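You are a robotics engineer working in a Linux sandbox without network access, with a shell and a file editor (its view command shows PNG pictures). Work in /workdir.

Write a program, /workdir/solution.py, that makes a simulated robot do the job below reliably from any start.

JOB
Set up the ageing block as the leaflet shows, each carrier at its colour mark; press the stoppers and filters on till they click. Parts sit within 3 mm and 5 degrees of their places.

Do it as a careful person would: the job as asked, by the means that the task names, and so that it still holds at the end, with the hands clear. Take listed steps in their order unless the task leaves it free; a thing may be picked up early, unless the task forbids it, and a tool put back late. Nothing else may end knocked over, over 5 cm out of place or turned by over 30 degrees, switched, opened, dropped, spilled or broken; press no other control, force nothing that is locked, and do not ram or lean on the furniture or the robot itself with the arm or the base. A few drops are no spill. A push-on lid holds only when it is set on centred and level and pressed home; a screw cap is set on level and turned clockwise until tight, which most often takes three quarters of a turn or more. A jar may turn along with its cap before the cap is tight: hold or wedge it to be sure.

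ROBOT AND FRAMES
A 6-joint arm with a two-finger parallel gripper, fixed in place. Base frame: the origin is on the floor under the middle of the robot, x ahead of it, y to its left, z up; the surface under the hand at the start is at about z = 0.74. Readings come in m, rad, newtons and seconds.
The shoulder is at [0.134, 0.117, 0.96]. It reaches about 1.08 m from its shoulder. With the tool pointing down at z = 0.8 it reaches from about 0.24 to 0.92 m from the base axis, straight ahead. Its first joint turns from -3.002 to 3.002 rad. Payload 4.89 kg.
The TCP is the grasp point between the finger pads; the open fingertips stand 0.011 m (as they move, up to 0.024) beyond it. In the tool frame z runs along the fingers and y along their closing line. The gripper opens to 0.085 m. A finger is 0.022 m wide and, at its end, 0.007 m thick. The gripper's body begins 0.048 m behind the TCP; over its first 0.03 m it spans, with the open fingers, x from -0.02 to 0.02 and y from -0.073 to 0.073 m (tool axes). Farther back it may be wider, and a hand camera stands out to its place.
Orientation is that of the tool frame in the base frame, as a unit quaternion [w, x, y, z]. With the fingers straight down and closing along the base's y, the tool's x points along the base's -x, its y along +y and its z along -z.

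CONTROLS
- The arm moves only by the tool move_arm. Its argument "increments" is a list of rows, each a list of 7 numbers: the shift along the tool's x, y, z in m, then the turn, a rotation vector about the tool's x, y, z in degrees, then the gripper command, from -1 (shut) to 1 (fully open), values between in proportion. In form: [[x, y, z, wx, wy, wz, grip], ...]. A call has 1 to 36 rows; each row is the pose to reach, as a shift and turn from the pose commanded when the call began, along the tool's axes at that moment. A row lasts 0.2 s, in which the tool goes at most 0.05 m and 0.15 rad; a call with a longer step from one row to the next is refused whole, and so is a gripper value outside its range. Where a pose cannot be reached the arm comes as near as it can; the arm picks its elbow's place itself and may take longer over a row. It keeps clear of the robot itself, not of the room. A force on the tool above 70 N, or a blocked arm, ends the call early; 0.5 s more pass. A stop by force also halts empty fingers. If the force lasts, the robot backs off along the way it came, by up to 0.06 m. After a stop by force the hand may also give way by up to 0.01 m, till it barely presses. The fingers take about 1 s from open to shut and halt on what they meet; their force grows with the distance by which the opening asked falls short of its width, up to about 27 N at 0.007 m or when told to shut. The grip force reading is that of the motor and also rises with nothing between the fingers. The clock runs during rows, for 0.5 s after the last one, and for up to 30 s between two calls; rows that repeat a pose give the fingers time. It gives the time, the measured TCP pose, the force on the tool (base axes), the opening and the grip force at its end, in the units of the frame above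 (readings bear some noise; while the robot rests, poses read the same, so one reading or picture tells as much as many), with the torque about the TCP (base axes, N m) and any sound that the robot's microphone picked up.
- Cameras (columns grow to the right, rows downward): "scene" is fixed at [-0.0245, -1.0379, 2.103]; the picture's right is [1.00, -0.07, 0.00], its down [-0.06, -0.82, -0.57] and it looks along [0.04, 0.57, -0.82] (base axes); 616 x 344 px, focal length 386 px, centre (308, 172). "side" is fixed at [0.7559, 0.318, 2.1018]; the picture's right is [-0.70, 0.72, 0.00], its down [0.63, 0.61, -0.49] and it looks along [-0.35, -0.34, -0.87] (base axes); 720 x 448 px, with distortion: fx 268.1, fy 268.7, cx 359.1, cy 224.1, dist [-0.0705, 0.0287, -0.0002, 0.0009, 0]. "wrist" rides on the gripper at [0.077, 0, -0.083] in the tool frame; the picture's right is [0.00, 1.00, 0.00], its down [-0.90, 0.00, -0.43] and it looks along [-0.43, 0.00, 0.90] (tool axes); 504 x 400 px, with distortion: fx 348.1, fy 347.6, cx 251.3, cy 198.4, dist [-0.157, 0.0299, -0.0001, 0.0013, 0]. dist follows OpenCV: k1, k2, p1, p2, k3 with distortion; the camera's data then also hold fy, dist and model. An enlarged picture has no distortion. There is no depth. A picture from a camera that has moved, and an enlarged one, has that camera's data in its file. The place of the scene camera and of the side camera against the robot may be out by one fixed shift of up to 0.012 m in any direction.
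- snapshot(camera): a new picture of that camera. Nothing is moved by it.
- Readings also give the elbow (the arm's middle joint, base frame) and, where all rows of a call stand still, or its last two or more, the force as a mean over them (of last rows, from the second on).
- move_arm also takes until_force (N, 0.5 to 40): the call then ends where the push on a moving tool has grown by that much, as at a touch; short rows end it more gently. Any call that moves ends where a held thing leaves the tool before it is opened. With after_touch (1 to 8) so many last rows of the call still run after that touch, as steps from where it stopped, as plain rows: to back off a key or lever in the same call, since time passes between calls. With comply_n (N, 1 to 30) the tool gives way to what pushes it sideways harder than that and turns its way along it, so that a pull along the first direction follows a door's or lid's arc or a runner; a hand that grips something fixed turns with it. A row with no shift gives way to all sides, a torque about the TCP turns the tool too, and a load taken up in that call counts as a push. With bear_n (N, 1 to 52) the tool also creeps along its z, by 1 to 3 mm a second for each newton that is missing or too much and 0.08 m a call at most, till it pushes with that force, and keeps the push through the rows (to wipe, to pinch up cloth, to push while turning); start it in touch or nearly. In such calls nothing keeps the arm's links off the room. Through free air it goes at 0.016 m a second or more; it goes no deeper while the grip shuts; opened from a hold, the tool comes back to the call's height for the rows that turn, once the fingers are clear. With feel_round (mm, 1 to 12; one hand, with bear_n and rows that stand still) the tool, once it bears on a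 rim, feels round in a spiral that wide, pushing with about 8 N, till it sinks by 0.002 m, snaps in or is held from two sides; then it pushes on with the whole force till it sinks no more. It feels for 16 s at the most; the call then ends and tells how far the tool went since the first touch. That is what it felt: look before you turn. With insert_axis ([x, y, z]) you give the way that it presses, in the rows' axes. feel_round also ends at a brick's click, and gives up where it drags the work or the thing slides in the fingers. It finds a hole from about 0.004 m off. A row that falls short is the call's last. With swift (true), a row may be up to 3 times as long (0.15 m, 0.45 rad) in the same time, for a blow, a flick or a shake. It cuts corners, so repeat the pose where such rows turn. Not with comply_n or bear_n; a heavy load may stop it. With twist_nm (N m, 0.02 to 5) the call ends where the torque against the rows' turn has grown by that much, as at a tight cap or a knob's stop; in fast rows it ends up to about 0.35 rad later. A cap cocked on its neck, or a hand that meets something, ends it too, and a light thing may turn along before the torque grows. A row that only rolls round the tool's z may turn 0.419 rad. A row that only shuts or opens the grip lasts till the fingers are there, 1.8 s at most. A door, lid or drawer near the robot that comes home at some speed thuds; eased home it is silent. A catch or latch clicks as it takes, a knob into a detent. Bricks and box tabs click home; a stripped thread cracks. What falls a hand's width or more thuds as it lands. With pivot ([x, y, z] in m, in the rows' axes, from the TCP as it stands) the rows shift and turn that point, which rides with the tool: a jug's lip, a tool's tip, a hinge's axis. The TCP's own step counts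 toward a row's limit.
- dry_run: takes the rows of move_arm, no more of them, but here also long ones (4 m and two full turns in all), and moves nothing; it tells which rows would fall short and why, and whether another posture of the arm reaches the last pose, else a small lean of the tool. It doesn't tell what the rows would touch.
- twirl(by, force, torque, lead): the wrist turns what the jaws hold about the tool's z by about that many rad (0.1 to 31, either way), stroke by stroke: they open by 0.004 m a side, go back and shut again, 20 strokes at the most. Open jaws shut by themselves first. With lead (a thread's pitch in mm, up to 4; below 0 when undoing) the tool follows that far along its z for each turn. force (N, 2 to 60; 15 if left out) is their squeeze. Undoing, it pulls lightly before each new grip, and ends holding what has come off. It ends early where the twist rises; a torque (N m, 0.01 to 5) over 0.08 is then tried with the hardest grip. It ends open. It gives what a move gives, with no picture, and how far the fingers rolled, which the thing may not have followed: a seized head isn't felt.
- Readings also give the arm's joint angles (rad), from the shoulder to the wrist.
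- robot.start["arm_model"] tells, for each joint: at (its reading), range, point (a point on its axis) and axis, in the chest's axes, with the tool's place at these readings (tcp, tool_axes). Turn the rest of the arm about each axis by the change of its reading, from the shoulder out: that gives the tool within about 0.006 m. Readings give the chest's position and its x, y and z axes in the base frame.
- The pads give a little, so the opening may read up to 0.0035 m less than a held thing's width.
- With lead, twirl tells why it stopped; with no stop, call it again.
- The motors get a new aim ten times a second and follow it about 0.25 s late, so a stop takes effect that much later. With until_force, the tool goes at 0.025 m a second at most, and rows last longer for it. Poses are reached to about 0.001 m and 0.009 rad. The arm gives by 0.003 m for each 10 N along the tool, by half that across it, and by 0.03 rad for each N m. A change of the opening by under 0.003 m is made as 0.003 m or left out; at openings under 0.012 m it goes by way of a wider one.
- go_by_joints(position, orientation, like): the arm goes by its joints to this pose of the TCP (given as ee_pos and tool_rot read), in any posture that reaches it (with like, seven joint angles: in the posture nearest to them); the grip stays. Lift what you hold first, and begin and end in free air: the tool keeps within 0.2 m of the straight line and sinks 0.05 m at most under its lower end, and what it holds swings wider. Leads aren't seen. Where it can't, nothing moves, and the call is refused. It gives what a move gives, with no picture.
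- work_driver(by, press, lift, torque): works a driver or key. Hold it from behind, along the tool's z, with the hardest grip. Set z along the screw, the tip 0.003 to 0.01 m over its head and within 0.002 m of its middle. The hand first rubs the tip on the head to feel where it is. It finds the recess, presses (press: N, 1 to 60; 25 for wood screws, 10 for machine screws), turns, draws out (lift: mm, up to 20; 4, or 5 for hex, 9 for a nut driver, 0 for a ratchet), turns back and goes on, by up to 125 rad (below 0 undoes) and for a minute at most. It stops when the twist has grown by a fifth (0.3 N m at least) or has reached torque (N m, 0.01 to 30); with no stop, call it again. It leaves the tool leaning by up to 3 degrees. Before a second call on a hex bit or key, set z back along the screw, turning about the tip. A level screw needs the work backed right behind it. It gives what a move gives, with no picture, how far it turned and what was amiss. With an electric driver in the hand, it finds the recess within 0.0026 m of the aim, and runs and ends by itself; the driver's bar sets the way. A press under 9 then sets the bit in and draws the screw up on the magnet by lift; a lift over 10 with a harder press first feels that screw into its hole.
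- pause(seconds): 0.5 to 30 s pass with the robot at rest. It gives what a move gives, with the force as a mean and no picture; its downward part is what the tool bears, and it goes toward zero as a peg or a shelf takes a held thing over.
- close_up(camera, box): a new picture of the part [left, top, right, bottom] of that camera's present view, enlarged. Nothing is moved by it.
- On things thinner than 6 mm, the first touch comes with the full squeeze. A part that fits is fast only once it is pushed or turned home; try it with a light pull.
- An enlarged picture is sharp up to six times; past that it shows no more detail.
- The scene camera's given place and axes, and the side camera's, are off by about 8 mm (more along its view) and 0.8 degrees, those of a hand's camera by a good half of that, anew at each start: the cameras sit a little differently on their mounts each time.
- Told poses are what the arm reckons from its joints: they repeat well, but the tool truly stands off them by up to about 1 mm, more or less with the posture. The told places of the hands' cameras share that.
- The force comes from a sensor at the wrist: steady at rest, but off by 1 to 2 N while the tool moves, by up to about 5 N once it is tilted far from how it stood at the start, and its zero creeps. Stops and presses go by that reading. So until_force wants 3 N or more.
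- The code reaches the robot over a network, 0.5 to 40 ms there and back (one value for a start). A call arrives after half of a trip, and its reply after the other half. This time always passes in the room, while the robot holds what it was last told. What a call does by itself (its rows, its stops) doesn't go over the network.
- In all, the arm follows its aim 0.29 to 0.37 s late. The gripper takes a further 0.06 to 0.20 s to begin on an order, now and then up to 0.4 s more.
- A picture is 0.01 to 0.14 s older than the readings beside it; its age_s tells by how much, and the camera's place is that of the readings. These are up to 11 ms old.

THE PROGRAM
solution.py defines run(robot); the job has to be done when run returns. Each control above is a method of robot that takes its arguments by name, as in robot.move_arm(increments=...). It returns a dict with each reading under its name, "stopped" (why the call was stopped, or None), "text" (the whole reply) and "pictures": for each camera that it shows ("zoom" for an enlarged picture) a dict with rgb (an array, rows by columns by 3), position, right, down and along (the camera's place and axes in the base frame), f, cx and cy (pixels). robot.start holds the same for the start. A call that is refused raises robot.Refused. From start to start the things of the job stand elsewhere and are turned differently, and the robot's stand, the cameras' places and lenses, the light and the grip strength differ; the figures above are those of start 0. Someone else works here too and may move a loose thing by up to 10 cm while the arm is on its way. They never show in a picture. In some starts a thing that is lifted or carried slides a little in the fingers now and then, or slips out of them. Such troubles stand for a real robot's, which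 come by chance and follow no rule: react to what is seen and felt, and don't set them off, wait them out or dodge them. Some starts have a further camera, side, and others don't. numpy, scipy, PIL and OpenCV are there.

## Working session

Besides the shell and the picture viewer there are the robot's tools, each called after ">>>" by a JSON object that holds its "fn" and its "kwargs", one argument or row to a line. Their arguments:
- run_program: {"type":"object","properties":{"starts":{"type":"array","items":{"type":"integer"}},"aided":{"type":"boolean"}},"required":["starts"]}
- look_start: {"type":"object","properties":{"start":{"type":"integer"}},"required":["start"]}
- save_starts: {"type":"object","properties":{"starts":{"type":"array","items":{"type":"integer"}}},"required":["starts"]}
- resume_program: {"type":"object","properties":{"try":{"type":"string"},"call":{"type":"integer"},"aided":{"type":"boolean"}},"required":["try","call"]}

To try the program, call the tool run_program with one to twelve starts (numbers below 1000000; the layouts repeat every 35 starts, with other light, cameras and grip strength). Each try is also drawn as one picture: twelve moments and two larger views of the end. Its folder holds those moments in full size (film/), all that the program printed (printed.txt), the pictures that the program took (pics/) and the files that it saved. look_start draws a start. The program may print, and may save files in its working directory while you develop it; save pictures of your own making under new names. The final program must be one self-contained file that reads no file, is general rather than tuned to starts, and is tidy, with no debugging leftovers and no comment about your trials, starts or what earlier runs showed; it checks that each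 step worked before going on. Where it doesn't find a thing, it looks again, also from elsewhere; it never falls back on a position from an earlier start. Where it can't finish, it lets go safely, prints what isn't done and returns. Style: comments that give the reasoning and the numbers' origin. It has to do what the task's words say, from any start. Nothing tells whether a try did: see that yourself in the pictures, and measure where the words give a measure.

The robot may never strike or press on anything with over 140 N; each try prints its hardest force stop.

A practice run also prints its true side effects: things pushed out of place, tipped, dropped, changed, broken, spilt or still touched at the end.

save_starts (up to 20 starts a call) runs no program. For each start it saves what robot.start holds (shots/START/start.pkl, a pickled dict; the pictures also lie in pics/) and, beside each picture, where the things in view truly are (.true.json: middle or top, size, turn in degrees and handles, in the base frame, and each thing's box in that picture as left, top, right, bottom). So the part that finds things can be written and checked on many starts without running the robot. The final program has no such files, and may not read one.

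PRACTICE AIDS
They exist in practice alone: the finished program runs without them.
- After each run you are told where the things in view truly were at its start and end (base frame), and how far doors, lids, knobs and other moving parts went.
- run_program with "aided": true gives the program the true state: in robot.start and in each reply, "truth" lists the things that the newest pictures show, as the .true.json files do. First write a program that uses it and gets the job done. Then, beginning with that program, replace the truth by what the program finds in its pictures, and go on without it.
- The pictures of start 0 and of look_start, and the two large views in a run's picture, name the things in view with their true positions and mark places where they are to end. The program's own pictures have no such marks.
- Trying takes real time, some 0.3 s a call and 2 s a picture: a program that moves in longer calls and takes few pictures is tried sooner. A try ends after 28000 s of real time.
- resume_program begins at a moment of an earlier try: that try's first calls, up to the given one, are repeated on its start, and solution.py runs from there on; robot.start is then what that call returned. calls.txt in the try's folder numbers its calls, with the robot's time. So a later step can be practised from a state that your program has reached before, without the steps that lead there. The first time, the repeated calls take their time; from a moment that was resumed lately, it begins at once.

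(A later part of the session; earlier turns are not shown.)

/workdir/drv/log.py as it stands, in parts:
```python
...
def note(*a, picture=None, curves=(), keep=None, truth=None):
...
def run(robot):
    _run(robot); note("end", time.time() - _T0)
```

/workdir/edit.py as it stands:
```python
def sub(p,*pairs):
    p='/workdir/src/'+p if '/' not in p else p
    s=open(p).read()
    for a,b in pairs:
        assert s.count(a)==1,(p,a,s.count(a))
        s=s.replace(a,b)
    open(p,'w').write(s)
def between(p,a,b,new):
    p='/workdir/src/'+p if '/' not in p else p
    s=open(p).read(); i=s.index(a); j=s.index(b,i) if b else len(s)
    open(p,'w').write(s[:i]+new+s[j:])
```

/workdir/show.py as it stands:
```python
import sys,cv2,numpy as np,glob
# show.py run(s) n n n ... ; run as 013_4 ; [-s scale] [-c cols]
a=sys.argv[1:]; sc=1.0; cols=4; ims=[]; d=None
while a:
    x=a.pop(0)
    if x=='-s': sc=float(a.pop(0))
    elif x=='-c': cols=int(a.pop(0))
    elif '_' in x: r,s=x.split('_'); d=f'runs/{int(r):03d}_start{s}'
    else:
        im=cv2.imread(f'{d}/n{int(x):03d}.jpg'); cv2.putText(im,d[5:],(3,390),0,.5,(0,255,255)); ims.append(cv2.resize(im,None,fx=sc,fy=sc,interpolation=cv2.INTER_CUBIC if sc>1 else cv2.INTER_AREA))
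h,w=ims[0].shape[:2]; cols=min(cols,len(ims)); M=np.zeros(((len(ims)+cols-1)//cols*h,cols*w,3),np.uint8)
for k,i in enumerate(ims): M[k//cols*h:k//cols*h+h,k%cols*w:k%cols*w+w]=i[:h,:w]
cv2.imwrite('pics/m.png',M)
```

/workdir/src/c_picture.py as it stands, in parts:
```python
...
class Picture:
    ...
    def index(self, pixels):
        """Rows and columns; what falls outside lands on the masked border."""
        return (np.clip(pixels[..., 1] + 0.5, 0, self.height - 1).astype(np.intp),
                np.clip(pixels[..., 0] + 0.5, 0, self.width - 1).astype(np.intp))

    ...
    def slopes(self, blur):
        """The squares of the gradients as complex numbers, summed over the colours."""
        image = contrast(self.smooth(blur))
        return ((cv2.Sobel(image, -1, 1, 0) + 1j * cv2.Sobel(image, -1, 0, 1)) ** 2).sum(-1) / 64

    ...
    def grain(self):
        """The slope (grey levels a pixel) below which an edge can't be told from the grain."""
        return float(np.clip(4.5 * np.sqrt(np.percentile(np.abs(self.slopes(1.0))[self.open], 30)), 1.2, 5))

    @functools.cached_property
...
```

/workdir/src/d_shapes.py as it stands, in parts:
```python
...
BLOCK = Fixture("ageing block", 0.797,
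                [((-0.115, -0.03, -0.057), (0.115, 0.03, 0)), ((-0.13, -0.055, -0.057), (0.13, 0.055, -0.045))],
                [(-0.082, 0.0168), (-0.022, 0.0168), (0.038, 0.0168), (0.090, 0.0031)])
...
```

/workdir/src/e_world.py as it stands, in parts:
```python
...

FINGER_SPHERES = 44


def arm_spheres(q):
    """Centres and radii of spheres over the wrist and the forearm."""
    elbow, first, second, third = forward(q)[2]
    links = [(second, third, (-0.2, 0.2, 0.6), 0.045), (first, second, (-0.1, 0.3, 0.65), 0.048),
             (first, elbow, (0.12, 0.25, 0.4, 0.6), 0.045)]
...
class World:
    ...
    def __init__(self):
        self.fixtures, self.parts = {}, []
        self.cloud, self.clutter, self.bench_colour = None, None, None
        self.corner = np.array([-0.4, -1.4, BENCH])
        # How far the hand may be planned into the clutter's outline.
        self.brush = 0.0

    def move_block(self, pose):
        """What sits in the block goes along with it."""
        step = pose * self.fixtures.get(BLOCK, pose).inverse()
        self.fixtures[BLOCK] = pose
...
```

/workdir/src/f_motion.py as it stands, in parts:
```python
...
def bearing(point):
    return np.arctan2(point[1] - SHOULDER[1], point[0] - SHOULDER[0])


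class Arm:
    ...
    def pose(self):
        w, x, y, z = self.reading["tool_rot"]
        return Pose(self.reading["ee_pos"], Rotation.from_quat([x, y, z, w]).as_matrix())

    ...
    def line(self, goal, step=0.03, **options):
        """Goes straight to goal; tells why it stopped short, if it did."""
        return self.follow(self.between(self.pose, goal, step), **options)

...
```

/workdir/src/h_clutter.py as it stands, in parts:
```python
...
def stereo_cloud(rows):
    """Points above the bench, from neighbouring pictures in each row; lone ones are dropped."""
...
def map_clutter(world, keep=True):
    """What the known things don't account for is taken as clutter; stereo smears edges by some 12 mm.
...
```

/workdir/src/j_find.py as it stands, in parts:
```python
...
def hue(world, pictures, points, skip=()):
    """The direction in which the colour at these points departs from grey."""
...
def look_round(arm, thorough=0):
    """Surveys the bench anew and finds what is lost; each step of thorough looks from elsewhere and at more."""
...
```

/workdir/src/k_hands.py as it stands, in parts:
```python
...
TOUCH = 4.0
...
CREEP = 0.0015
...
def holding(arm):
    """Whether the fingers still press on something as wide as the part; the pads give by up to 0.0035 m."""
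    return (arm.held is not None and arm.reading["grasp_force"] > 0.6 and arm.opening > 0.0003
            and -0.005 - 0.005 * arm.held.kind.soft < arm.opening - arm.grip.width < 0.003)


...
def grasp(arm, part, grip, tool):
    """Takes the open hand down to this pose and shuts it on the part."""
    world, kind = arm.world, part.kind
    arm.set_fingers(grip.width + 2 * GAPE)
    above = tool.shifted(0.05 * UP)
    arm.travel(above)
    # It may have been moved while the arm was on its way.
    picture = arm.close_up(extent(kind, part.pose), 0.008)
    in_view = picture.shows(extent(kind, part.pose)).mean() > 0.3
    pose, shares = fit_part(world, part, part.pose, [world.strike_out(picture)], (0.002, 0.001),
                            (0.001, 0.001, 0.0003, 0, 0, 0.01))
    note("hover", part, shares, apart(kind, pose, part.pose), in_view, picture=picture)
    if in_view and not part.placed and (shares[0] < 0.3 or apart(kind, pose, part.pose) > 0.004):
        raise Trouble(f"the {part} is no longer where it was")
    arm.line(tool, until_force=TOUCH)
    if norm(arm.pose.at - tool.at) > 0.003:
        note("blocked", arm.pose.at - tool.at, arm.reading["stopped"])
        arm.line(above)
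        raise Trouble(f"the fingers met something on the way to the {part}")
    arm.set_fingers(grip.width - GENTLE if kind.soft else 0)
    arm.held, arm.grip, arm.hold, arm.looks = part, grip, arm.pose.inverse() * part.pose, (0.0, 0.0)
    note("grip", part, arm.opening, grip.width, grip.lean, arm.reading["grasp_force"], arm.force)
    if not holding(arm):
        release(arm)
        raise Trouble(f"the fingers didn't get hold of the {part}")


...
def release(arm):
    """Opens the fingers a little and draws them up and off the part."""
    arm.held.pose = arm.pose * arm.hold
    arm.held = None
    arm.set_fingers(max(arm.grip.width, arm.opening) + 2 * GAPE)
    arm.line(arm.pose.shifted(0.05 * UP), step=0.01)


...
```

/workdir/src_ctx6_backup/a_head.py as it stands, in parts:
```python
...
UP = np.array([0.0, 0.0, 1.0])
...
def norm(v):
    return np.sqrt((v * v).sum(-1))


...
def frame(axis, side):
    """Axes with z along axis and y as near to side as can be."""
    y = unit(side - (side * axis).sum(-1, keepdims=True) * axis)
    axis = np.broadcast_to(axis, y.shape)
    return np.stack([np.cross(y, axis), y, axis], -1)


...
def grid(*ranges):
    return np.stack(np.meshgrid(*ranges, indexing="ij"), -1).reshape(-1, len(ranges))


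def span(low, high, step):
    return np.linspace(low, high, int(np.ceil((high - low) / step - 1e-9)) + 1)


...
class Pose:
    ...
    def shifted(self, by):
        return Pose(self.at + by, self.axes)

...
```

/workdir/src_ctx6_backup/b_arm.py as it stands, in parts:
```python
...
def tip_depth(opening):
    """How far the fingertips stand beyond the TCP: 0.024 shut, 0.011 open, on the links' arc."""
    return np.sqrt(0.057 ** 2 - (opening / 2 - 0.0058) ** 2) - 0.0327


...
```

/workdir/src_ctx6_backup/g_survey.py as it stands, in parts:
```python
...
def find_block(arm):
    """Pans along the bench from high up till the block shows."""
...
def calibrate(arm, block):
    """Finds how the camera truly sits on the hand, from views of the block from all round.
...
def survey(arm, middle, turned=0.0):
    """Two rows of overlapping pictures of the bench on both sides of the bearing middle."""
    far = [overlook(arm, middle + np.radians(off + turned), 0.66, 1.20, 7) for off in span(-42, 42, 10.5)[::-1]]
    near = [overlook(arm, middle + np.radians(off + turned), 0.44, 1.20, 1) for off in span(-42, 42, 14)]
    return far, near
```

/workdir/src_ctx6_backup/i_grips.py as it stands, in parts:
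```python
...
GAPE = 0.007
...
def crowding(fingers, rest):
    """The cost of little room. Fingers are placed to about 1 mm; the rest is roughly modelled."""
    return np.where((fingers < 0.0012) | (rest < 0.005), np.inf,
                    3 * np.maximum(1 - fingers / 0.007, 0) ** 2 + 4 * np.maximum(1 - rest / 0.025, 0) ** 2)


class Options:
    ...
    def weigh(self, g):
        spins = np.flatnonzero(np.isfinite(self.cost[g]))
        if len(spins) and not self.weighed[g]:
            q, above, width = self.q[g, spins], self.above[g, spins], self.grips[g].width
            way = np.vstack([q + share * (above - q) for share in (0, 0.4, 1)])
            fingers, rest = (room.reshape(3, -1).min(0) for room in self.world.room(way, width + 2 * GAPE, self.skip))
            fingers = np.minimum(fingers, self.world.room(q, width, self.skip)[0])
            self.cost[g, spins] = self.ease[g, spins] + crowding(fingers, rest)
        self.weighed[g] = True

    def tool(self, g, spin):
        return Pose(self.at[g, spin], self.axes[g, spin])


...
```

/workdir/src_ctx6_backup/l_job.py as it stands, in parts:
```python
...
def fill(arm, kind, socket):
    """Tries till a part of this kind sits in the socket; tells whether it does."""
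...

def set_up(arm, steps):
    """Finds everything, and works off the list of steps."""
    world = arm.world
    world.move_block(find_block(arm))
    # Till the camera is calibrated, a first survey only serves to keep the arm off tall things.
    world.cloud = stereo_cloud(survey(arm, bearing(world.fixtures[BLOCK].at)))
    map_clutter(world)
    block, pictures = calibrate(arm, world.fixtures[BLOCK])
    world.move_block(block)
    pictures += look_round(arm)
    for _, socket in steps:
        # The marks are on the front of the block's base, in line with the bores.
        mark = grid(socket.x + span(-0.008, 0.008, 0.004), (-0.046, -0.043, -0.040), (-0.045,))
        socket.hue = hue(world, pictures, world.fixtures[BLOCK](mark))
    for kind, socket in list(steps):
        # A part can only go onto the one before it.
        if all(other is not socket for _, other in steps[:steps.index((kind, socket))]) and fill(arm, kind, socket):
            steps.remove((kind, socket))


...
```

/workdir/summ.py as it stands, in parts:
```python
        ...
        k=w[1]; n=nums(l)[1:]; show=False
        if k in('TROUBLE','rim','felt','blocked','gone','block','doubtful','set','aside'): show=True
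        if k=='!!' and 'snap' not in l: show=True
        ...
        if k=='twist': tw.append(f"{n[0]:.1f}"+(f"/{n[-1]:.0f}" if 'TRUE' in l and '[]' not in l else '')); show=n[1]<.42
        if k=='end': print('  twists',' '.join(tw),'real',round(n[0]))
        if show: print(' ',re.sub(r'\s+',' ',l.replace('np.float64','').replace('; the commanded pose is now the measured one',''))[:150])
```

```bash
cd /workdir && cat > e.py <<'EOF'
from edit import *
sub('e_world.py',
('''        self.brush = 0.0

    def move_block''','''        self.brush = 0.0
        # Where the fingertips were at grips that failed: something too low to be mapped may lie there.
        self.snags = np.empty((0, 3))

    def move_block'''),
('''FINGER_SPHERES = 44
''','''FINGER_SPHERES = 44


def fingertips(opening):
    """The middles of the fingers' ends in the tool frame."""
    return np.array([(0, side * (opening / 2 + 0.0035), tip_depth(opening)) for side in (-1, 1)])
'''))
sub('i_grips.py',
('''            self.cost[g, spins] = self.ease[g, spins] + crowding(fingers, rest)
''','''            tips = self.at[g, spins, None] + fingertips(width + 2 * GAPE) @ self.axes[g, spins].transpose(0, 2, 1)
            off = tips[:, :, None] - self.world.snags
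            snagged = ((norm(off[..., :2]) < 0.012) & (off[..., 2] < 0.002)).sum((1, 2))
            self.cost[g, spins] = self.ease[g, spins] + crowding(fingers, rest) + 2 * snagged
'''))
sub('k_hands.py',
('''    if norm(arm.pose.at - tool.at) > 0.003:
        note("blocked", arm.pose.at - tool.at, arm.reading["stopped"])
        arm.line(above)
''','''    if 0.002 < norm(arm.pose.at - tool.at) < 0.008:
        # So far down there are only leads and plugs, off which a fingertip slides.
        note("nudge", arm.pose.at - tool.at)
        arm.line(tool.shifted(-0.001 * UP), step=CREEP / 3, until_force=2 * TOUCH)
    snags = np.vstack([world.snags, arm.pose(fingertips(arm.asked))])
    if norm(arm.pose.at - tool.at) > 0.0025:
        note("blocked", arm.pose.at - tool.at, arm.reading["stopped"])
        world.snags = snags
        arm.line(above)
'''),
('''    if not holding(arm):
        release(arm)
''','''    if not holding(arm):
        world.snags = snags
        release(arm)
'''))
sub('c_picture.py',
('''        return float(np.clip(4.5 * np.sqrt(np.percentile(np.abs(self.slopes(1.0))[self.open], 30)), 1.2, 5))
''','''        power = np.abs(self.slopes(1.0))
        return float(np.clip(4.5 * np.sqrt(np.percentile(power[self.open] if self.open.any() else power, 30)), 1.2, 5))
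'''))
between('l_job.py','def set_up','def run','''def take_stock(arm, sockets):
    """Finds the block, calibrates the camera on it, finds the parts and reads the marks."""
    world = arm.world
    world.move_block(find_block(arm))
    # Till the camera is calibrated, a first survey only serves to keep the arm off tall things.
    world.cloud = stereo_cloud(survey(arm, bearing(world.fixtures[BLOCK].at)))
    map_clutter(world)
    block, pictures = calibrate(arm, world.fixtures[BLOCK])
    world.move_block(block)
    pictures += look_round(arm)
    for socket in sockets:
        # The marks are on the front of the block's base, in line with the bores.
        mark = grid(socket.x + span(-0.008, 0.008, 0.004), (-0.046, -0.043, -0.040), (-0.045,))
        socket.hue = hue(world, pictures, world.fixtures[BLOCK](mark))


''')
sub('l_job.py',
('''        set_up(arm, steps)
''','''        take_stock(arm, bores)
        for kind, socket in list(steps):
            # A part can only go onto the one before it.
            if all(other is not socket for _, other in steps[:steps.index((kind, socket))]) and fill(arm, kind, socket):
                steps.remove((kind, socket))
'''))
sub('/workdir/drv/log.py',('note("end", time.time() - _T0)','import resource; note("end", time.time() - _T0, resource.getrusage(0).ru_maxrss // 1024)'))
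sub('/workdir/summ.py',("'real',round(n[0]))","'real',round(n[0]),'MB',n[1:])"),("'blocked',","'blocked','nudge',"))
EOF
python3 e.py; ./build.sh drv/log.py
```

```text
(no output)
```

>>> {"fn": "run_program", "kwargs": {
  "starts": [34,20,23,24,26,27,14]
}}

```text
start 34: the program ran to its end; ended at 1018 s after 577 calls; force stops 0; side effects: none; picture: runs/032_start34/film.png
truly, at the start (base frame, m): ageing block middle [0.805, -0.147, 0.768], turned -99.0 degrees; ageing tube middle [0.593, 0.005, 0.795], turned 140.0 degrees; specimen carrier middle [0.749, -0.421, 0.823], turned -89.0 degrees; ageing tube middle [0.688, 0.127, 0.803], turned 129.0 degrees; specimen carrier middle [0.75, -0.491, 0.823], turned -89.0 degrees; ageing tube middle [0.641, -0.234, 0.795], turned -165.0 degrees; specimen carrier middle [0.748, -0.351, 0.823], turned -89.0 degrees; dial thermometer middle [0.634, -0.588, 0.752], turned -137.0 degrees; bored stopper middle [0.682, 0.048, 0.762], turned 7.0 degrees; air filter middle [0.577, -0.426, 0.751], turned 24.0 degrees; bored stopper middle [0.852, 0.072, 0.754], turned 46.0 degrees; air filter middle [0.833, -0.565, 0.752], turned -95.0 degrees; bored stopper middle [0.642, -0.155, 0.754], turned 11.0 degrees; air filter middle [0.843, -0.412, 0.752], turned -156.0 degrees; tube board middle [0.72, 0.112, 0.759], turned -90.0 degrees; brown kit box lid flap middle [0.74, 0.277, 0.741], turned to 0.0 degrees (shut 90.0, open 0.0)
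truly, at the end (base frame, m): ageing block middle [0.805, -0.147, 0.768], turned -99.0 degrees; ageing tube middle [0.809, -0.126, 0.807], turned 139.0 degrees; specimen carrier middle [0.819, -0.066, 0.831], turned -99.0 degrees; ageing tube middle [0.819, -0.067, 0.807], turned 116.0 degrees; specimen carrier middle [0.809, -0.127, 0.831], turned -99.0 degrees; ageing tube middle [0.799, -0.185, 0.807], turned -160.0 degrees; specimen carrier middle [0.8, -0.186, 0.831], turned -99.0 degrees; dial thermometer middle [0.791, -0.237, 0.796], turned 124.0 degrees; bored stopper middle [0.819, -0.067, 0.862], turned -1.0 degrees; air filter middle [0.808, -0.126, 0.906], turned 170.0 degrees; bored stopper middle [0.799, -0.185, 0.862], turned 30.0 degrees; air filter middle [0.8, -0.186, 0.906], turned -55.0 degrees; bored stopper middle [0.809, -0.126, 0.862], turned 16.0 degrees; air filter middle [0.819, -0.066, 0.906], turned -135.0 degrees; ageing leaflet middle [0.997, -0.185, 0.873], turned -90.0 degrees; carrier board middle [0.704, -0.452, 0.759], turned -89.0 degrees
truly, parts that move: brown kit box lid flap turns from 90 (shut) to 0 (open) degrees: 0 at the start, 0 to 0 on the way, 0 at the end; brown kit box lid turns from 90 (shut) to 0 (open) degrees: 0 at the start, 0 to 0 on the way, 0 at the end; brown kit box right lid wing turns from 90 (shut) to 0 (open) degrees: 0 at the start, 0 to 0 on the way, 0 at the end
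All is set up.

start 20: the program ran to its end; ended at 1047 s after 588 calls; force stops 0; side effects: none; picture: runs/032_start20/film.png
truly, at the start (base frame, m): ageing block middle [0.762, -0.171, 0.768], turned -173.0 degrees; ageing tube middle [0.651, 0.186, 0.795], turned 122.0 degrees; specimen carrier middle [0.816, -0.384, 0.823], turned -91.0 degrees; ageing tube middle [0.853, 0.006, 0.795], turned 8.0 degrees; specimen carrier middle [0.814, -0.454, 0.823], turned -91.0 degrees; ageing tube middle [0.726, 0.077, 0.803], turned 3.0 degrees; specimen carrier middle [0.817, -0.314, 0.823], turned -91.0 degrees; dial thermometer middle [0.657, -0.389, 0.753], turned 86.0 degrees; bored stopper middle [0.641, 0.087, 0.754], turned -102.0 degrees; air filter middle [0.647, -0.324, 0.752], turned -169.0 degrees; bored stopper middle [0.745, 0.217, 0.762], turned 33.0 degrees; air filter middle [0.941, -0.435, 0.752], turned -136.0 degrees; bored stopper middle [0.892, 0.145, 0.754], turned -100.0 degrees; air filter middle [0.771, -0.495, 0.76], turned 32.0 degrees
truly, at the end (base frame, m): ageing block middle [0.761, -0.171, 0.768], turned -173.0 degrees; ageing tube middle [0.784, -0.168, 0.807], turned 87.0 degrees; specimen carrier middle [0.844, -0.162, 0.831], turned 8.0 degrees; ageing tube middle [0.844, -0.162, 0.807], turned -8.0 degrees; specimen carrier middle [0.784, -0.168, 0.831], turned 6.0 degrees; ageing tube middle [0.724, -0.175, 0.807], turned -19.0 degrees; specimen carrier middle [0.725, -0.176, 0.831], turned -175.0 degrees; dial thermometer middle [0.671, -0.182, 0.795], turned -166.0 degrees; bored stopper middle [0.784, -0.168, 0.862], turned -119.0 degrees; air filter middle [0.844, -0.162, 0.906],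 turned -147.0 degrees; bored stopper middle [0.844, -0.162, 0.862], turned 6.0 degrees; air filter middle [0.724, -0.175, 0.906], turned -130.0 degrees; bored stopper middle [0.724, -0.175, 0.862], turned -132.0 degrees; air filter middle [0.784, -0.168, 0.906], turned 50.0 degrees; ageing leaflet middle [1.028, -0.156, 0.873], turned -94.0 degrees; tube board middle [0.77, 0.162, 0.759], turned -90.0 degrees
truly, parts that move: brown kit box right lid wing turns from 90 (shut) to 0 (open) degrees: 0 at the start, 0 to 0 on the way, 0 at the end; brown kit box lid flap turns from 90 (shut) to 0 (open) degrees: 0 at the start, 0 to 0 on the way, 0 at the end; brown kit box left lid wing turns from 90 (shut) to 0 (open) degrees: 0 at the start, 0 to 0 on the way, 0 at the end; brown kit box lid turns from 90 (shut) to 0 (open) degrees: 0 at the start, 0 to 0 on the way, 0 at the end; brown kit box left back ear turns from 90 (shut) to 0 (open) degrees: 0 at the start, 0 to 0 on the way, 0 at the end
All is set up.

start 23: the program ran to its end; ended at 1029 s after 587 calls; force stops 0; side effects: none; picture: runs/032_start23/film.png
truly, at the start (base frame, m): ageing block middle [0.665, -0.315, 0.768], turned -128.0 degrees; ageing tube middle [0.688, -0.092, 0.803], turned -118.0 degrees; specimen carrier middle [0.423, -0.457, 0.823], turned -144.0 degrees; ageing tube middle [0.868, -0.218, 0.795], turned 64.0 degrees; specimen carrier middle [0.366, -0.497, 0.823], turned -144.0 degrees; ageing tube middle [0.821, 0.005, 0.803], turned -19.0 degrees; specimen carrier middle [0.48, -0.416, 0.823], turned -144.0 degrees; dial thermometer middle [0.375, -0.366, 0.757], turned -9.0 degrees; bored stopper middle [0.709, -0.008, 0.754], turned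 175.0 degrees; air filter middle [0.421, -0.744, 0.752], turned 145.0 degrees; bored stopper middle [0.591, -0.183, 0.754], turned -180.0 degrees; air filter middle [0.471, -0.637, 0.752], turned 57.0 degrees; bored stopper middle [0.506, -0.301, 0.754], turned 28.0 degrees; air filter middle [0.565, -0.479, 0.752], turned 59.0 degrees; tube board middle [0.8, -0.076, 0.759], turned -135.0 degrees; brown kit box lid flap middle [0.931, 0.026, 0.741], turned to 0.0 degrees (shut 90.0, open 0.0)
truly, at the end (base frame, m): ageing block middle [0.665, -0.315, 0.768], turned -128.0 degrees; ageing tube middle [0.68, -0.298, 0.807], turned -134.0 degrees; specimen carrier middle [0.717, -0.251, 0.831], turned -128.0 degrees; ageing tube middle [0.716, -0.251, 0.807], turned 54.0 degrees; specimen carrier middle [0.679, -0.298, 0.831], turned -128.0 degrees; ageing tube middle [0.641, -0.344, 0.807], turned -50.0 degrees; specimen carrier middle [0.642, -0.344, 0.831], turned -128.0 degrees; dial thermometer middle [0.608, -0.386, 0.795], turned 52.0 degrees; bored stopper middle [0.716, -0.251, 0.862], turned 160.0 degrees; air filter middle [0.679, -0.298, 0.906], turned -178.0 degrees; bored stopper middle [0.68, -0.298, 0.862], turned 142.0 degrees; air filter middle [0.717, -0.251, 0.906], turned 93.0 degrees; bored stopper middle [0.641, -0.344, 0.862], turned 31.0 degrees; air filter middle [0.642, -0.344, 0.906], turned 73.0 degrees; ageing leaflet middle [0.778, -0.496, 0.873], turned -135.0 degrees; carrier board middle [0.373, -0.437, 0.759], turned -144.0 degrees
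truly, parts that move: brown kit box lid flap turns from 90 (shut) to 0 (open) degrees: 0 at the start, 0 to 0 on the way, 0 at the end; brown kit box right lid wing turns from 90 (shut) to 0 (open) degrees: 0 at the start, 0 to 0 on the way, 0 at the end
stopper for bore 2: the stopper is no longer where it was
All is set up.

start 24: the program ran to its end; ended at 939 s after 537 calls; force stops 0; side effects: none; picture: runs/032_start24/film.png
truly, at the start (base frame, m): ageing block middle [0.76, -0.203, 0.768], turned -53.0 degrees; ageing tube middle [0.689, -0.007, 0.803], turned 97.0 degrees; specimen carrier middle [0.765, -0.467, 0.823], turned -90.0 degrees; ageing tube middle [0.592, -0.033, 0.795], turned 89.0 degrees; specimen carrier middle [0.765, -0.537, 0.823], turned -90.0 degrees; ageing tube middle [0.719, 0.057, 0.803], turned -30.0 degrees; specimen carrier middle [0.765, -0.397, 0.823], turned -90.0 degrees; dial thermometer middle [0.872, -0.51, 0.749], turned 114.0 degrees; bored stopper middle [0.741, 0.132, 0.762], turned -177.0 degrees; air filter middle [0.768, -0.682, 0.752], turned -16.0 degrees; bored stopper middle [0.615, 0.057, 0.754], turned -42.0 degrees; air filter middle [0.601, -0.638, 0.752], turned 12.0 degrees; bored stopper middle [0.586, 0.147, 0.754], turned -165.0 degrees; air filter middle [0.695, -0.377, 0.76], turned 64.0 degrees; brown kit box right lid wing middle [0.632, 0.327, 0.741], turned to 0.0 degrees (shut 90.0, open 0.0); brown kit box lid flap middle [0.74, 0.227, 0.741], turned to 0.0 degrees (shut 90.0, open 0.0)
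truly, at the end (base frame, m): ageing block middle [0.76, -0.203, 0.768], turned -53.0 degrees; ageing tube middle [0.746, -0.187, 0.807], turned 81.0 degrees; specimen carrier middle [0.711, -0.139, 0.831], turned -52.0 degrees; ageing tube middle [0.783, -0.233, 0.807], turned 80.0 degrees; specimen carrier middle [0.745, -0.187, 0.831], turned -52.0 degrees; ageing tube middle [0.71, -0.139, 0.807], turned -46.0 degrees; specimen carrier middle [0.784, -0.234, 0.831], turned -53.0 degrees; dial thermometer middle [0.815, -0.275, 0.795], turned 93.0 degrees; bored stopper middle [0.71, -0.139, 0.862], turned 165.0 degrees; air filter middle [0.783, -0.234, 0.906], turned 5.0 degrees; bored stopper middle [0.746, -0.187, 0.862], turned -64.0 degrees; air filter middle [0.711, -0.139, 0.906], turned 49.0 degrees; bored stopper middle [0.783, -0.233, 0.862], turned 166.0 degrees; air filter middle [0.746, -0.187, 0.906], turned 78.0 degrees; ageing leaflet middle [0.997, -0.235, 0.873], turned -90.0 degrees; tube board middle [0.735, 0.065, 0.759], turned -97.0 degrees
truly, parts that move: brown kit box right lid wing turns from 90 (shut) to 0 (open) degrees: 0 at the start, 0 to 0 on the way, 0 at the end; brown kit box lid flap turns from 90 (shut) to 0 (open) degrees: 0 at the start, 0 to 0 on the way, 0 at the end; brown kit box lid turns from 90 (shut) to 0 (open) degrees: 0 at the start, 0 to 0 on the way, 0 at the end
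All is set up.

start 26: the program ran to its end; ended at 943 s after 520 calls; force stops 0; side effects: none; picture: runs/032_start26/film.png
truly, at the start (base frame, m): ageing block middle [0.702, -0.243, 0.768], turned -90.0 degrees; ageing tube middle [0.669, -0.052, 0.803], turned 114.0 degrees; specimen carrier middle [0.757, -0.538, 0.823], turned -89.0 degrees; ageing tube middle [0.543, 0.076, 0.795], turned 35.0 degrees; specimen carrier middle [0.758, -0.608, 0.823], turned -89.0 degrees; ageing tube middle [0.546, -0.135, 0.795], turned 13.0 degrees; specimen carrier middle [0.757, -0.468, 0.823], turned -89.0 degrees; dial thermometer middle [0.7, -0.444, 0.753], turned -17.0 degrees; bored stopper middle [0.531, -0.05, 0.754], turned -169.0 degrees; air filter middle [0.548, -0.469, 0.752], turned -47.0 degrees; bored stopper middle [0.58, -0.267, 0.754], turned 24.0 degrees; air filter middle [0.638, -0.588, 0.76], turned 76.0 degrees; bored stopper middle [0.815, -0.012, 0.754], turned 12.0 degrees; air filter middle [0.693, -0.583, 0.76], turned 151.0 degrees
truly, at the end (base frame, m): ageing block middle [0.702, -0.243, 0.768], turned -90.0 degrees; ageing tube middle [0.702, -0.28, 0.807], turned 99.0 degrees; specimen carrier middle [0.703, -0.16, 0.831], turned -90.0 degrees; ageing tube middle [0.702, -0.161, 0.807], turned 20.0 degrees; specimen carrier middle [0.701, -0.22, 0.831], turned -89.0 degrees; ageing tube middle [0.701, -0.219, 0.807], turned 14.0 degrees; specimen carrier middle [0.702, -0.28, 0.831], turned -90.0 degrees; dial thermometer middle [0.702, -0.333, 0.796], turned -97.0 degrees; bored stopper middle [0.702, -0.161, 0.862], turned -179.0 degrees; air filter middle [0.701, -0.22, 0.906], turned -24.0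 degrees; bored stopper middle [0.701, -0.219, 0.862], turned 37.0 degrees; air filter middle [0.702, -0.28, 0.906], turned 99.0 degrees; bored stopper middle [0.702, -0.28, 0.862], turned -97.0 degrees; air filter middle [0.703, -0.16, 0.906], turned 174.0 degrees; ageing leaflet middle [0.934, -0.355, 0.873], turned -86.0 degrees; carrier board middle [0.712, -0.568, 0.759], turned -89.0 degrees
truly, parts that move: brown kit box left lid wing turns from 90 (shut) to 0 (open) degrees: 0 at the start, 0 to 0 on the way, 0 at the end; brown kit box lid turns from 90 (shut) to 0 (open) degrees: 0 at the start, 0 to 0 on the way, 0 at the end; brown kit box lid flap turns from 90 (shut) to 0 (open) degrees: 0 at the start, 0 to 0 on the way, 0 at the end; brown kit box right lid wing turns from 90 (shut) to 0 (open) degrees: 0 at the start, 0 to 0 on the way, 0 at the end
All is set up.

start 27: the program ran to its end; ended at 964 s after 525 calls; force stops 0; side effects: none; picture: runs/032_start27/film.png
truly, at the start (base frame, m): ageing block middle [0.254, 0.828, 0.768], turned -51.0 degrees; ageing tube middle [0.087, 0.924, 0.803], turned 89.0 degrees; specimen carrier middle [0.411, 0.6, 0.823], turned -45.0 degrees; ageing tube middle [0.038, 0.767, 0.795], turned -153.0 degrees; specimen carrier middle [0.461, 0.55, 0.823], turned -45.0 degrees; ageing tube middle [0.081, 0.694, 0.795], turned 106.0 degrees; specimen carrier middle [0.362, 0.649, 0.823], turned -45.0 degrees; dial thermometer middle [0.521, 0.62, 0.749], turned -167.0 degrees; bored stopper middle [-0.037, 0.955, 0.762], turned 49.0 degrees; air filter middle [0.648, 0.529, 0.752], turned -162.0 degrees; bored stopper middle [-0.103, 0.877, 0.754], turned 95.0 degrees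; air filter middle [0.246, 0.516, 0.752], turned -22.0 degrees; bored stopper middle [0.145, 0.769, 0.754], turned -87.0 degrees; air filter middle [0.305, 0.603, 0.76], turned 128.0 degrees; carrier board middle [0.401, 0.547, 0.759], turned -45.0 degrees; blue plug middle [0.5, 0.357, 0.746], turned 46.0 degrees
truly, at the end (base frame, m): ageing block middle [0.254, 0.828, 0.768], turned -51.0 degrees; ageing tube middle [0.279, 0.798, 0.807], turned 77.0 degrees; specimen carrier middle [0.204, 0.892, 0.831], turned -53.0 degrees; ageing tube middle [0.204, 0.892, 0.807], turned -159.0 degrees; specimen carrier middle [0.242, 0.846, 0.831], turned -50.0 degrees; ageing tube middle [0.241, 0.845, 0.807], turned 101.0 degrees; specimen carrier middle [0.279, 0.798, 0.831], turned -51.0 degrees; dial thermometer middle [0.312, 0.758, 0.795], turned 154.0 degrees; bored stopper middle [0.279, 0.798, 0.862], turned -47.0 degrees; air filter middle [0.204, 0.892, 0.906], turned -124.0 degrees; bored stopper middle [0.241, 0.845, 0.862], turned 74.0 degrees; air filter middle [0.242, 0.846, 0.906], turned -11.0 degrees; bored stopper middle [0.204, 0.892, 0.862], turned -89.0 degrees; air filter middle [0.279, 0.798, 0.906], turned 138.0 degrees; ageing leaflet middle [0.402, 0.939, 0.873], turned -44.0 degrees; carrier board middle [0.401, 0.547, 0.759], turned -45.0 degrees
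truly, parts that move: brown kit box lid flap turns from 90 (shut) to 0 (open) degrees: 0 at the start, 0 to 0 on the way, 0 at the end; brown kit box right lid wing turns from 90 (shut) to 0 (open) degrees: 0 at the start, 0 to 0 on the way, 0 at the end; brown kit box lid turns from 90 (shut) to 0 (open) degrees: 0 at the start, 0 to 0 on the way, 0 at the end
All is set up.

start 14: the program ran to its end; ended at 1133 s after 604 calls; force stops 0; side effects: none; picture: runs/032_start14/film.png
truly, at the start (base frame, m): ageing block middle [0.815, -0.148, 0.768], turned -87.0 degrees; ageing tube middle [0.88, 0.078, 0.755], turned 89.0 degrees; specimen carrier middle [0.743, -0.426, 0.823], turned -98.0 degrees; ageing tube middle [0.641, -0.168, 0.795], turned -116.0 degrees; specimen carrier middle [0.734, -0.496, 0.823], turned -98.0 degrees; ageing tube middle [0.603, 0.13, 0.795], turned 114.0 degrees; specimen carrier middle [0.753, -0.357, 0.823], turned -98.0 degrees; dial thermometer middle [0.851, -0.422, 0.749], turned -159.0 degrees; bored stopper middle [0.834, 0.112, 0.754], turned 85.0 degrees; air filter middle [0.849, -0.334, 0.752], turned -29.0 degrees; bored stopper middle [0.602, 0.021, 0.754], turned 101.0 degrees; air filter middle [0.601, -0.532, 0.76], turned 84.0 degrees; bored stopper middle [0.629, -0.104, 0.754], turned -127.0 degrees; air filter middle [0.939, -0.452, 0.752], turned -83.0 degrees; carrier board middle [0.695, -0.45, 0.759], turned -98.0 degrees
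truly, at the end (base frame, m): ageing block middle [0.815, -0.148, 0.768], turned -87.0 degrees; ageing tube middle [0.818, -0.186, 0.807], turned 96.0 degrees; specimen carrier middle [0.812, -0.066, 0.831], turned -87.0 degrees; ageing tube middle [0.814, -0.125, 0.807], turned -104.0 degrees; specimen carrier middle [0.814, -0.126, 0.831], turned -87.0 degrees; ageing tube middle [0.811, -0.066, 0.807], turned 102.0 degrees; specimen carrier middle [0.818, -0.185, 0.831], turned -87.0 degrees; dial thermometer middle [0.82, -0.237, 0.795], turned 126.0 degrees; bored stopper middle [0.818, -0.186, 0.862], turned -46.0 degrees; air filter middle [0.812, -0.066, 0.906], turned -11.0 degrees; bored stopper middle [0.814, -0.125, 0.862], turned 95.0 degrees; air filter middle [0.814, -0.126, 0.906], turned 116.0 degrees; bored stopper middle [0.811, -0.066, 0.862], turned -124.0 degrees; air filter middle [0.818, -0.185, 0.906], turned -73.0 degrees; ageing leaflet middle [0.997, -0.185, 0.873], turned -90.0 degrees; carrier board middle [0.695, -0.45, 0.759], turned -98.0 degrees
truly, parts that move: brown kit box lid turns from 90 (shut) to 0 (open) degrees: 0 at the start, 0 to 0 on the way, 0 at the end; brown kit box right lid wing turns from 90 (shut) to 0 (open) degrees: 0 at the start, 0 to 0 on the way, 0 at the end; brown kit box lid flap turns from 90 (shut) to 0 (open) degrees: 0 at the start, 0 to 0 on the way, 0 at the end
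tube for bore 3: the arm was stopped on its way (stopped in row 13: the held thing left the tool; the commanded pose is now the measured one)
All is set up.
```

```bash
cd /workdir; cp -r src src_run032; python3 summ.py 32 | grep -v doubtful
```

```text
== runs/032_start14
  293 held thermometer 0.6786 [ 0.184 -0.049 -2.267] [0.262 3.285 0.281] first 0.6786 other 0.688 [n003] 
  422 plan stopper 5.165 False 45 45.08 25 
  455 !! thud stopped in row 13: the held thing left the tool [ 0.628 -0.199 0.827] 0.0291 
  455 TROUBLE the arm was stopped on its way (stopped in row 13: the held thing left the tool) 
  521 plan tube 7.667 False -97.5 9.392 10.59 
  552 set down tube [ 0.075 -0.165 -1.741] stopped in row 8: the force on the tool changed by as much as was asked; the commanded pose now lies on the r
  595 held tube 0.6535 [-0.23 -0.312 4.35 ] [ 0.241 -0.513 0.207] first 0.3817 other 0.6535 [n022] 
  931 held stopper 0.6199 [-3.848 -0.158 2.336] [ 0.049 -1.826 0.095] first 0.5287 other 0.6199 [n059] 
  941 held stopper 0.5247 [-2.521 0.024 -1.679] [ -0.196 -24.112 -0.512] first 0.1423 other 0.5247 [n061] 
  twists 0.6 0.9 0.1 0.4 0.3 -0.1 0.4 0.3 0.0 real 890 MB [346.0]
== runs/032_start20
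  236 inspect thermometer 0.3185 [ 0.802 -0.607 0.744] 88.54 0.003302 
  243 inspect thermometer 0.3243 [ 0.802 -0.607 0.744] 89.73 0.001361 
  251 inspect thermometer 0.3236 [ 0.802 -0.608 0.744] 89.4 0.001347 
  266 inspect thermometer 0.1539 [0.955 0.462 0.753] 81.11 0.01488 
  273 inspect thermometer 0.1853 [0.958 0.331 0.745] 82.52 0.01006 
  334 rim [-0.296 -0.397 -0.418] [ 0.1 -0.4 3. ] 
  347 rim [ 0.815 -0.005 -0.318] [-0.2 -1.4 2.7] 
  369 felt [ -2.366 -3.443 -46.74 ] l's z of: [5.76, -0.175] 
  380 sits thermometer [0.914 0.863] [-2.76 -1.782 0.078] 1.065 [n008] 
  477 sits tube [0.728 0.743] [-2.706 -0.381 0.784] 0.3018 [n018] 
  546 held carrier 0.7473 [-0.092 0.957 -0.739] [-0.281 -0.507 -7.905] first 0.7473 other 0.7473 [n026] 
  572 sits carrier [0.769 0.622] [-2.317 -1.65 0.554] 0.07757 [n028] 
  618 push 10 8.288 [ 0.5 -0.6 0.7] 0.0077 False 
  627 held carrier 0.7106 [2.283 0.818 1.958] [-0.394 -1.131 -7.571] first 0.548 other 0.7106 [n034] 
  645 push 10 7.733 [ 0. -0.2 0.8] 0.0077 False 
  708 sits carrier [0.678 0.6 ] [-1.556 -2.282 0.341] 0.0374 [n042] 
  746 held stopper 0.8943 [ 2.357 0.11 -2.469] [ 0.001 2.337 -0.014] first 0.8476 other 0.8943 [n048] 
  twists 1.4 2.5 -0.7 1.7 2.7 -0.1 -1.9 1.7 -0.0 -1.8 real 724 MB [326.0]
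== runs/032_start23
  256 plan thermometer 6.402 False -82.5 0.6719 1.5 
  280 set down thermometer [ 0.869 -0.073 1.008] stopped in row 6: the force on the tool changed by as much as was asked; the commanded pose now lies on
  340 sits thermometer [0.859 0.843] [-2.995 0.025 0.065] 0.4211 [n007] 
  704 hover stopper [0.076] 0.0003128 True [n048] 
  704 TROUBLE the stopper is no longer where it was 
  717 inspect stopper 0.01348 [ 0.591 -0.185 0.759] 4.68 0.004626 
  twists 0.1 0.6 0.8 -0.1 0.8 0.2 0.2 0.7 0.6 real 793 MB [358.0]
== runs/032_start24
  233 plan thermometer 7.03 False -90 18.3 9 
  260 set down thermometer [-0.05 1.151 1.049] stopped in row 6: the force on the tool changed by as much as was asked; the commanded pose now lies on t
  322 sits thermometer [0.974 0.963] [0.903 0.077 0.479] 2.597 [n007] 
  twists 0.7 0.3 -0.3 0.6 0.7 -0.0 0.6 0.5 -1.3 real 655 MB [326.0]
== runs/032_start26
  twists -0.1 0.6 0.6 -0.4 0.7 0.5 -0.4 0.7 0.3 real 753 MB [328.0]
== runs/032_start27
  256 plan thermometer 6.007 True -60 24.81 60 
  304 sits thermometer [0.811 0.908] [ 0.434 -0.66 0.365] 2.529 [n005] 
  419 taken tube 0.3862 [-0.682 0.179 0.083] [ 0.232 -0.003 -0.093] [-0.002 0. ] [n017] 
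  twists -0.8 -0.3 -0.3 -1.0 0.6 -0.3 -1.5 0.8 0.1 real 702 MB [321.0]
== runs/032_start34
  228 plan thermometer 6.608 False -82.5 7.823 1.5 
  238 nudge [0. 0. 0.005] 
  256 set down thermometer [ 0.109 -0.444 -0.492] stopped in row 7: the force on the tool changed by as much as was asked; the commanded pose now lies o
  436 held tube 0.4479 [ 1.5 -0.427 12.473] [ 0.12 1.859 -2.478] first 0.2867 other 0.4479 [n020] 
  438 held tube 0.6589 [-0.615 0.073 7.361] [ 0.156 -1.833 1.758] first 0.5148 other 0.6589 [n021] 
  440 held tube 0.6952 [-2.605 -0.03 4.96 ] [ 0.029 2.23 -0.648] first 0.6474 other 0.6952 [n022] 
  491 held carrier 0.772 [-0.183 0.035 2.795] [ 0.052 -0.526 -0.73 ] first 0.772 other 0.7827 [n028] 
  509 push 10 3.092 [0. 0.6 0.9] 0.0075 False 
  881 held filter 0.8773 [-1.194 -0.692 -2.268] [-0.139 1.3 -0.416] first 0.8773 other 0.8869 [n073] 
  891 rim [ 0.002 -0.955 1.826] [ 2. -0.1 1.4] 
  927 plan filter 7.11 False -97.5 15.69 23.5 
  940 taken filter 0.6832 [-1.54 -2.272 0.678] [ 0.341 0.008 -0.574] [0.005 0. ] [n081] 
  953 set down filter [-0.517 -0.237 1.413] stopped in row 5: the force on the tool changed by as much as was asked; the commanded pose now lies on the 
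  twists 0.2 0.4 0.2 0.4 0.3 0.1 0.4 0.5 0.3 real 724 MB [328.0]
```

View /workdir/runs/032_start20/film.png

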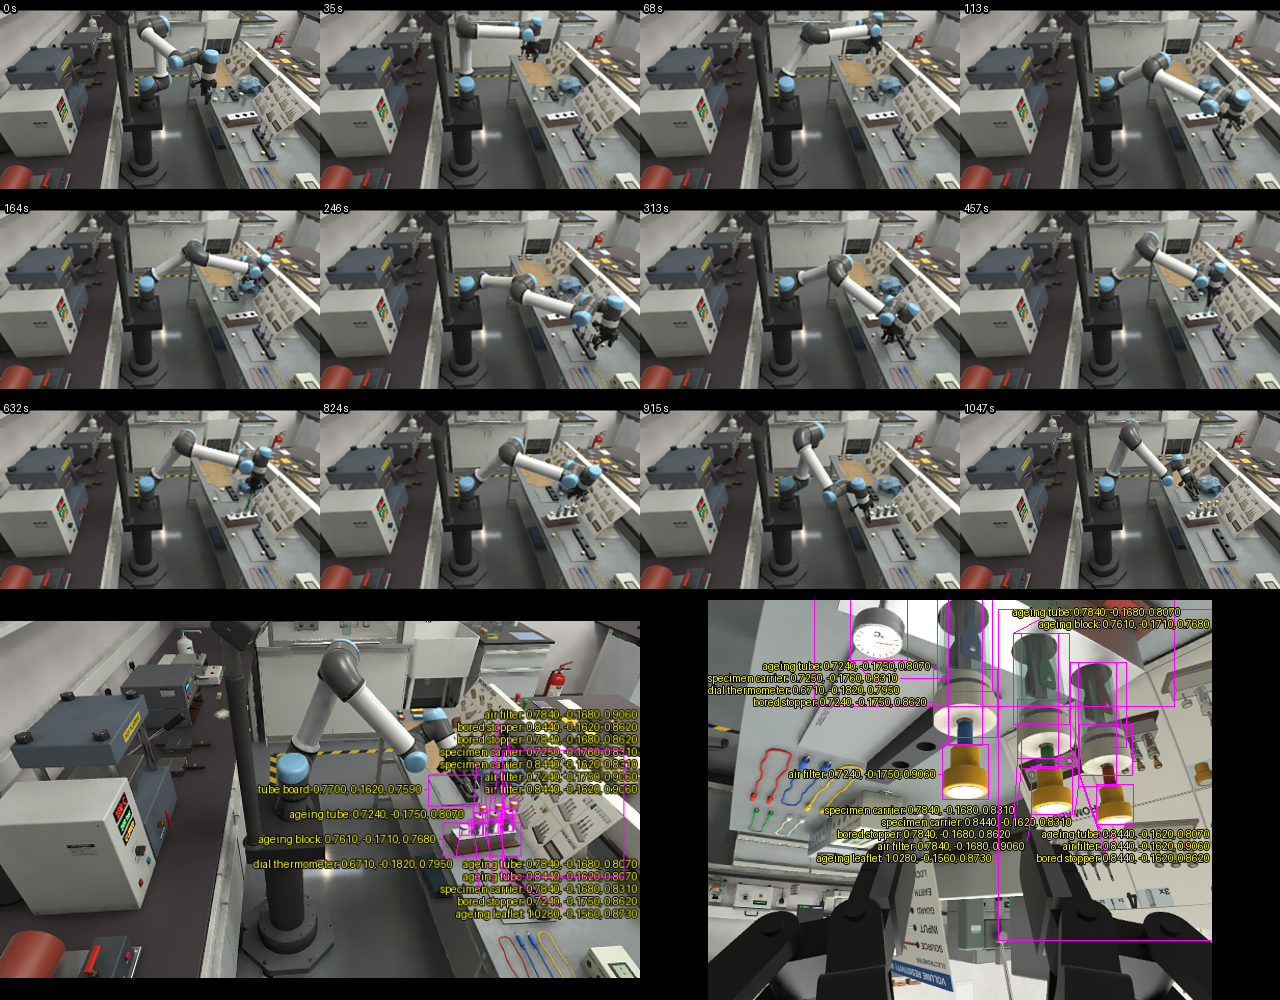

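```bash
cd /workdir && awk '$1>=320 && $1<=385' runs/032_start20/log.txt | cut -c1-170; echo; awk '$1>=596 && $1<=660' runs/032_start20/log.txt | cut -c1-170; echo; awk '$1>=410 && $1<=520' runs/032_start14/log.txt | cut -c1-170;  awk '$1>=905 && $1<=985' runs/032_start14/log.txt | cut -c1-170; python3 show.py -c 4 -s 0.75 32_20 3 4 5 6 32_14 58 59 60 61 62 63
```

```text
324 held thermometer 0.7162 [-1.243  0.019 -0.485] [ 0.094 -0.419  0.029] first 0.7162 other 0.7251 [n003]
324 target 0.8357 [0.234 0.1   0.061] [0.234 0.1  ] [n004]
334 rim [-0.296 -0.397 -0.418] [ 0.1 -0.4  3. ] 
334 held thermometer 0.7344 [-0.045  0.121 -0.075] [ 0.02  -0.165  0.007] first 0.7344 other 0.7932 [n005]
338 held thermometer 0.7424 [ 0.12  -0.176  0.365] [ 0.184 -0.353  0.016] first 0.7424 other 0.7785 [n006]
338 target 0.8307 [0.481 0.24  0.06 ] [0.481 0.24 ] [n007]
347 rim [ 0.815 -0.005 -0.318] [-0.2 -1.4  2.7] 
369 felt [ -2.366  -3.443 -46.74 ] l's z of: [5.76, -0.175]
370 push 6 -1.74 [0.8 1.3 4. ] 0.0287 False 
380 sits thermometer [0.914 0.863] [-2.76  -1.782  0.078] 1.065 [n008]

600 held carrier 0.5316 [0.908 0.361 0.835] [-0.117  0.804  1.976] first 0.5316 other 0.5788 [n032]
600 target 0.8697 [-1.528 -0.344 -0.017] [-4.2   -0.437] [n033]
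615 push 6 8.188 [ 0.  -0.8  0.1] 0.0077 False 
618 push 10 8.288 [ 0.5 -0.6  0.7] 0.0077 False 
621 push 15 8.088 [ 0.4 -0.3  0.7] 0.0077 False 
627 held carrier 0.7106 [2.283 0.818 1.958] [-0.394 -1.131 -7.571] first 0.548 other 0.7106 [n034]
627 target 0.8909 [-1.704 -0.438 -0.028] [-4.377 -0.531] [n035]
642 push 6 7.633 [ 0.  -0.3 -0.1] 0.0077 False 
645 push 10 7.733 [ 0.  -0.2  0.8] 0.0077 False 
648 push 15 7.433 [ 0.8 -0.1  1.7] 0.0077 False 
658 sits carrier [0.713 0.599] [-1.612  0.29   0.292] 0.009725 [n036]
660 twist 2.456 0.7201 [-2.551  1.221  0.491] 62 30.33 [n037]

416 sits tube [0.836 0.643] [-0.618 -0.95   0.785] 0.2226 [n015]
422 inspect tube 0.9678 [0.881 0.078 0.754] 88.25 0.0005772 
422 plan stopper 5.165 False 45 45.08 25 
438 hover stopper [0.995] 0.0003826 True [n016]
443 grip stopper 0.0333 0.036 45 9.1 [-3.3  2.  -3.7] 
443 taken stopper 0.9694 [-0.412  0.678 -0.402] [0.028 0.002 0.04 ] [0.002 0.014] [n017]
455 !! thud stopped in row 13: the held thing left the tool; the commanded pose is now the measured one [ 0.628 -0.199  0.827] 0.0291 
455 TROUBLE the arm was stopped on its way (stopped in row 13: the held thing left the tool; the commanded pose is now the measured one) 
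494 candidate stopper 0.8666 [ 0.684 -0.155  0.757] 
514 inspect stopper 0.9698 [ 0.685 -0.155  0.756] 70.41 0.00212 
915 hover stopper [0.847] 0.0002557 True [n057]
920 grip stopper 0.0328 0.036 -22.5 9.4 [-2.2  1.4 -4. ] 
920 taken stopper 0.8423 [0.071 0.903 0.253] [1.435 0.023 1.385] [0.004 0.02 ] [n058]
931 held stopper 0.6199 [-3.848 -0.158  2.336] [ 0.049 -1.826  0.095] first 0.5287 other 0.6199 [n059]
931 target 0.9526 [-0.233  0.042  0.   ] [-0.439  0.323] [n060]
941 held stopper 0.5247 [-2.521  0.024 -1.679] [ -0.196 -24.112  -0.512] first 0.1423 other 0.5247 [n061]
946 held stopper 0.7635 [ 0.233 -0.077 -0.187] [-0.003  0.15   0.004] first 0.7635 other 0.7733 [n062]
946 target 0.8231 [0.067 0.141 0.   ] [-0.139  0.423] [n063]
956 held stopper 0.5746 [ 0.044 -0.064 -0.414] [ 0.001  0.31  -0.002] first 0.5746 other 0.6078 [n064]
965 push 15 0.172 [-0.3  0.2  1.9] 0.0333 False 
968 !! snap stopped in row 11: the force on the tool changed by as much as was asked; the commanded pose now lies on the row's line, as far along as the tool got [ 0.815 
968 push 22 -1.528 [-0.1  0.4  2.3] 0.0333 True 
979 sits stopper [0.875 0.827] [ 0.697 -0.341 -0.466] 0.1906 [n065]
983 twist -0.148 0.7724 [0.042 0.501 0.247] 62 16.9 [n066]
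```

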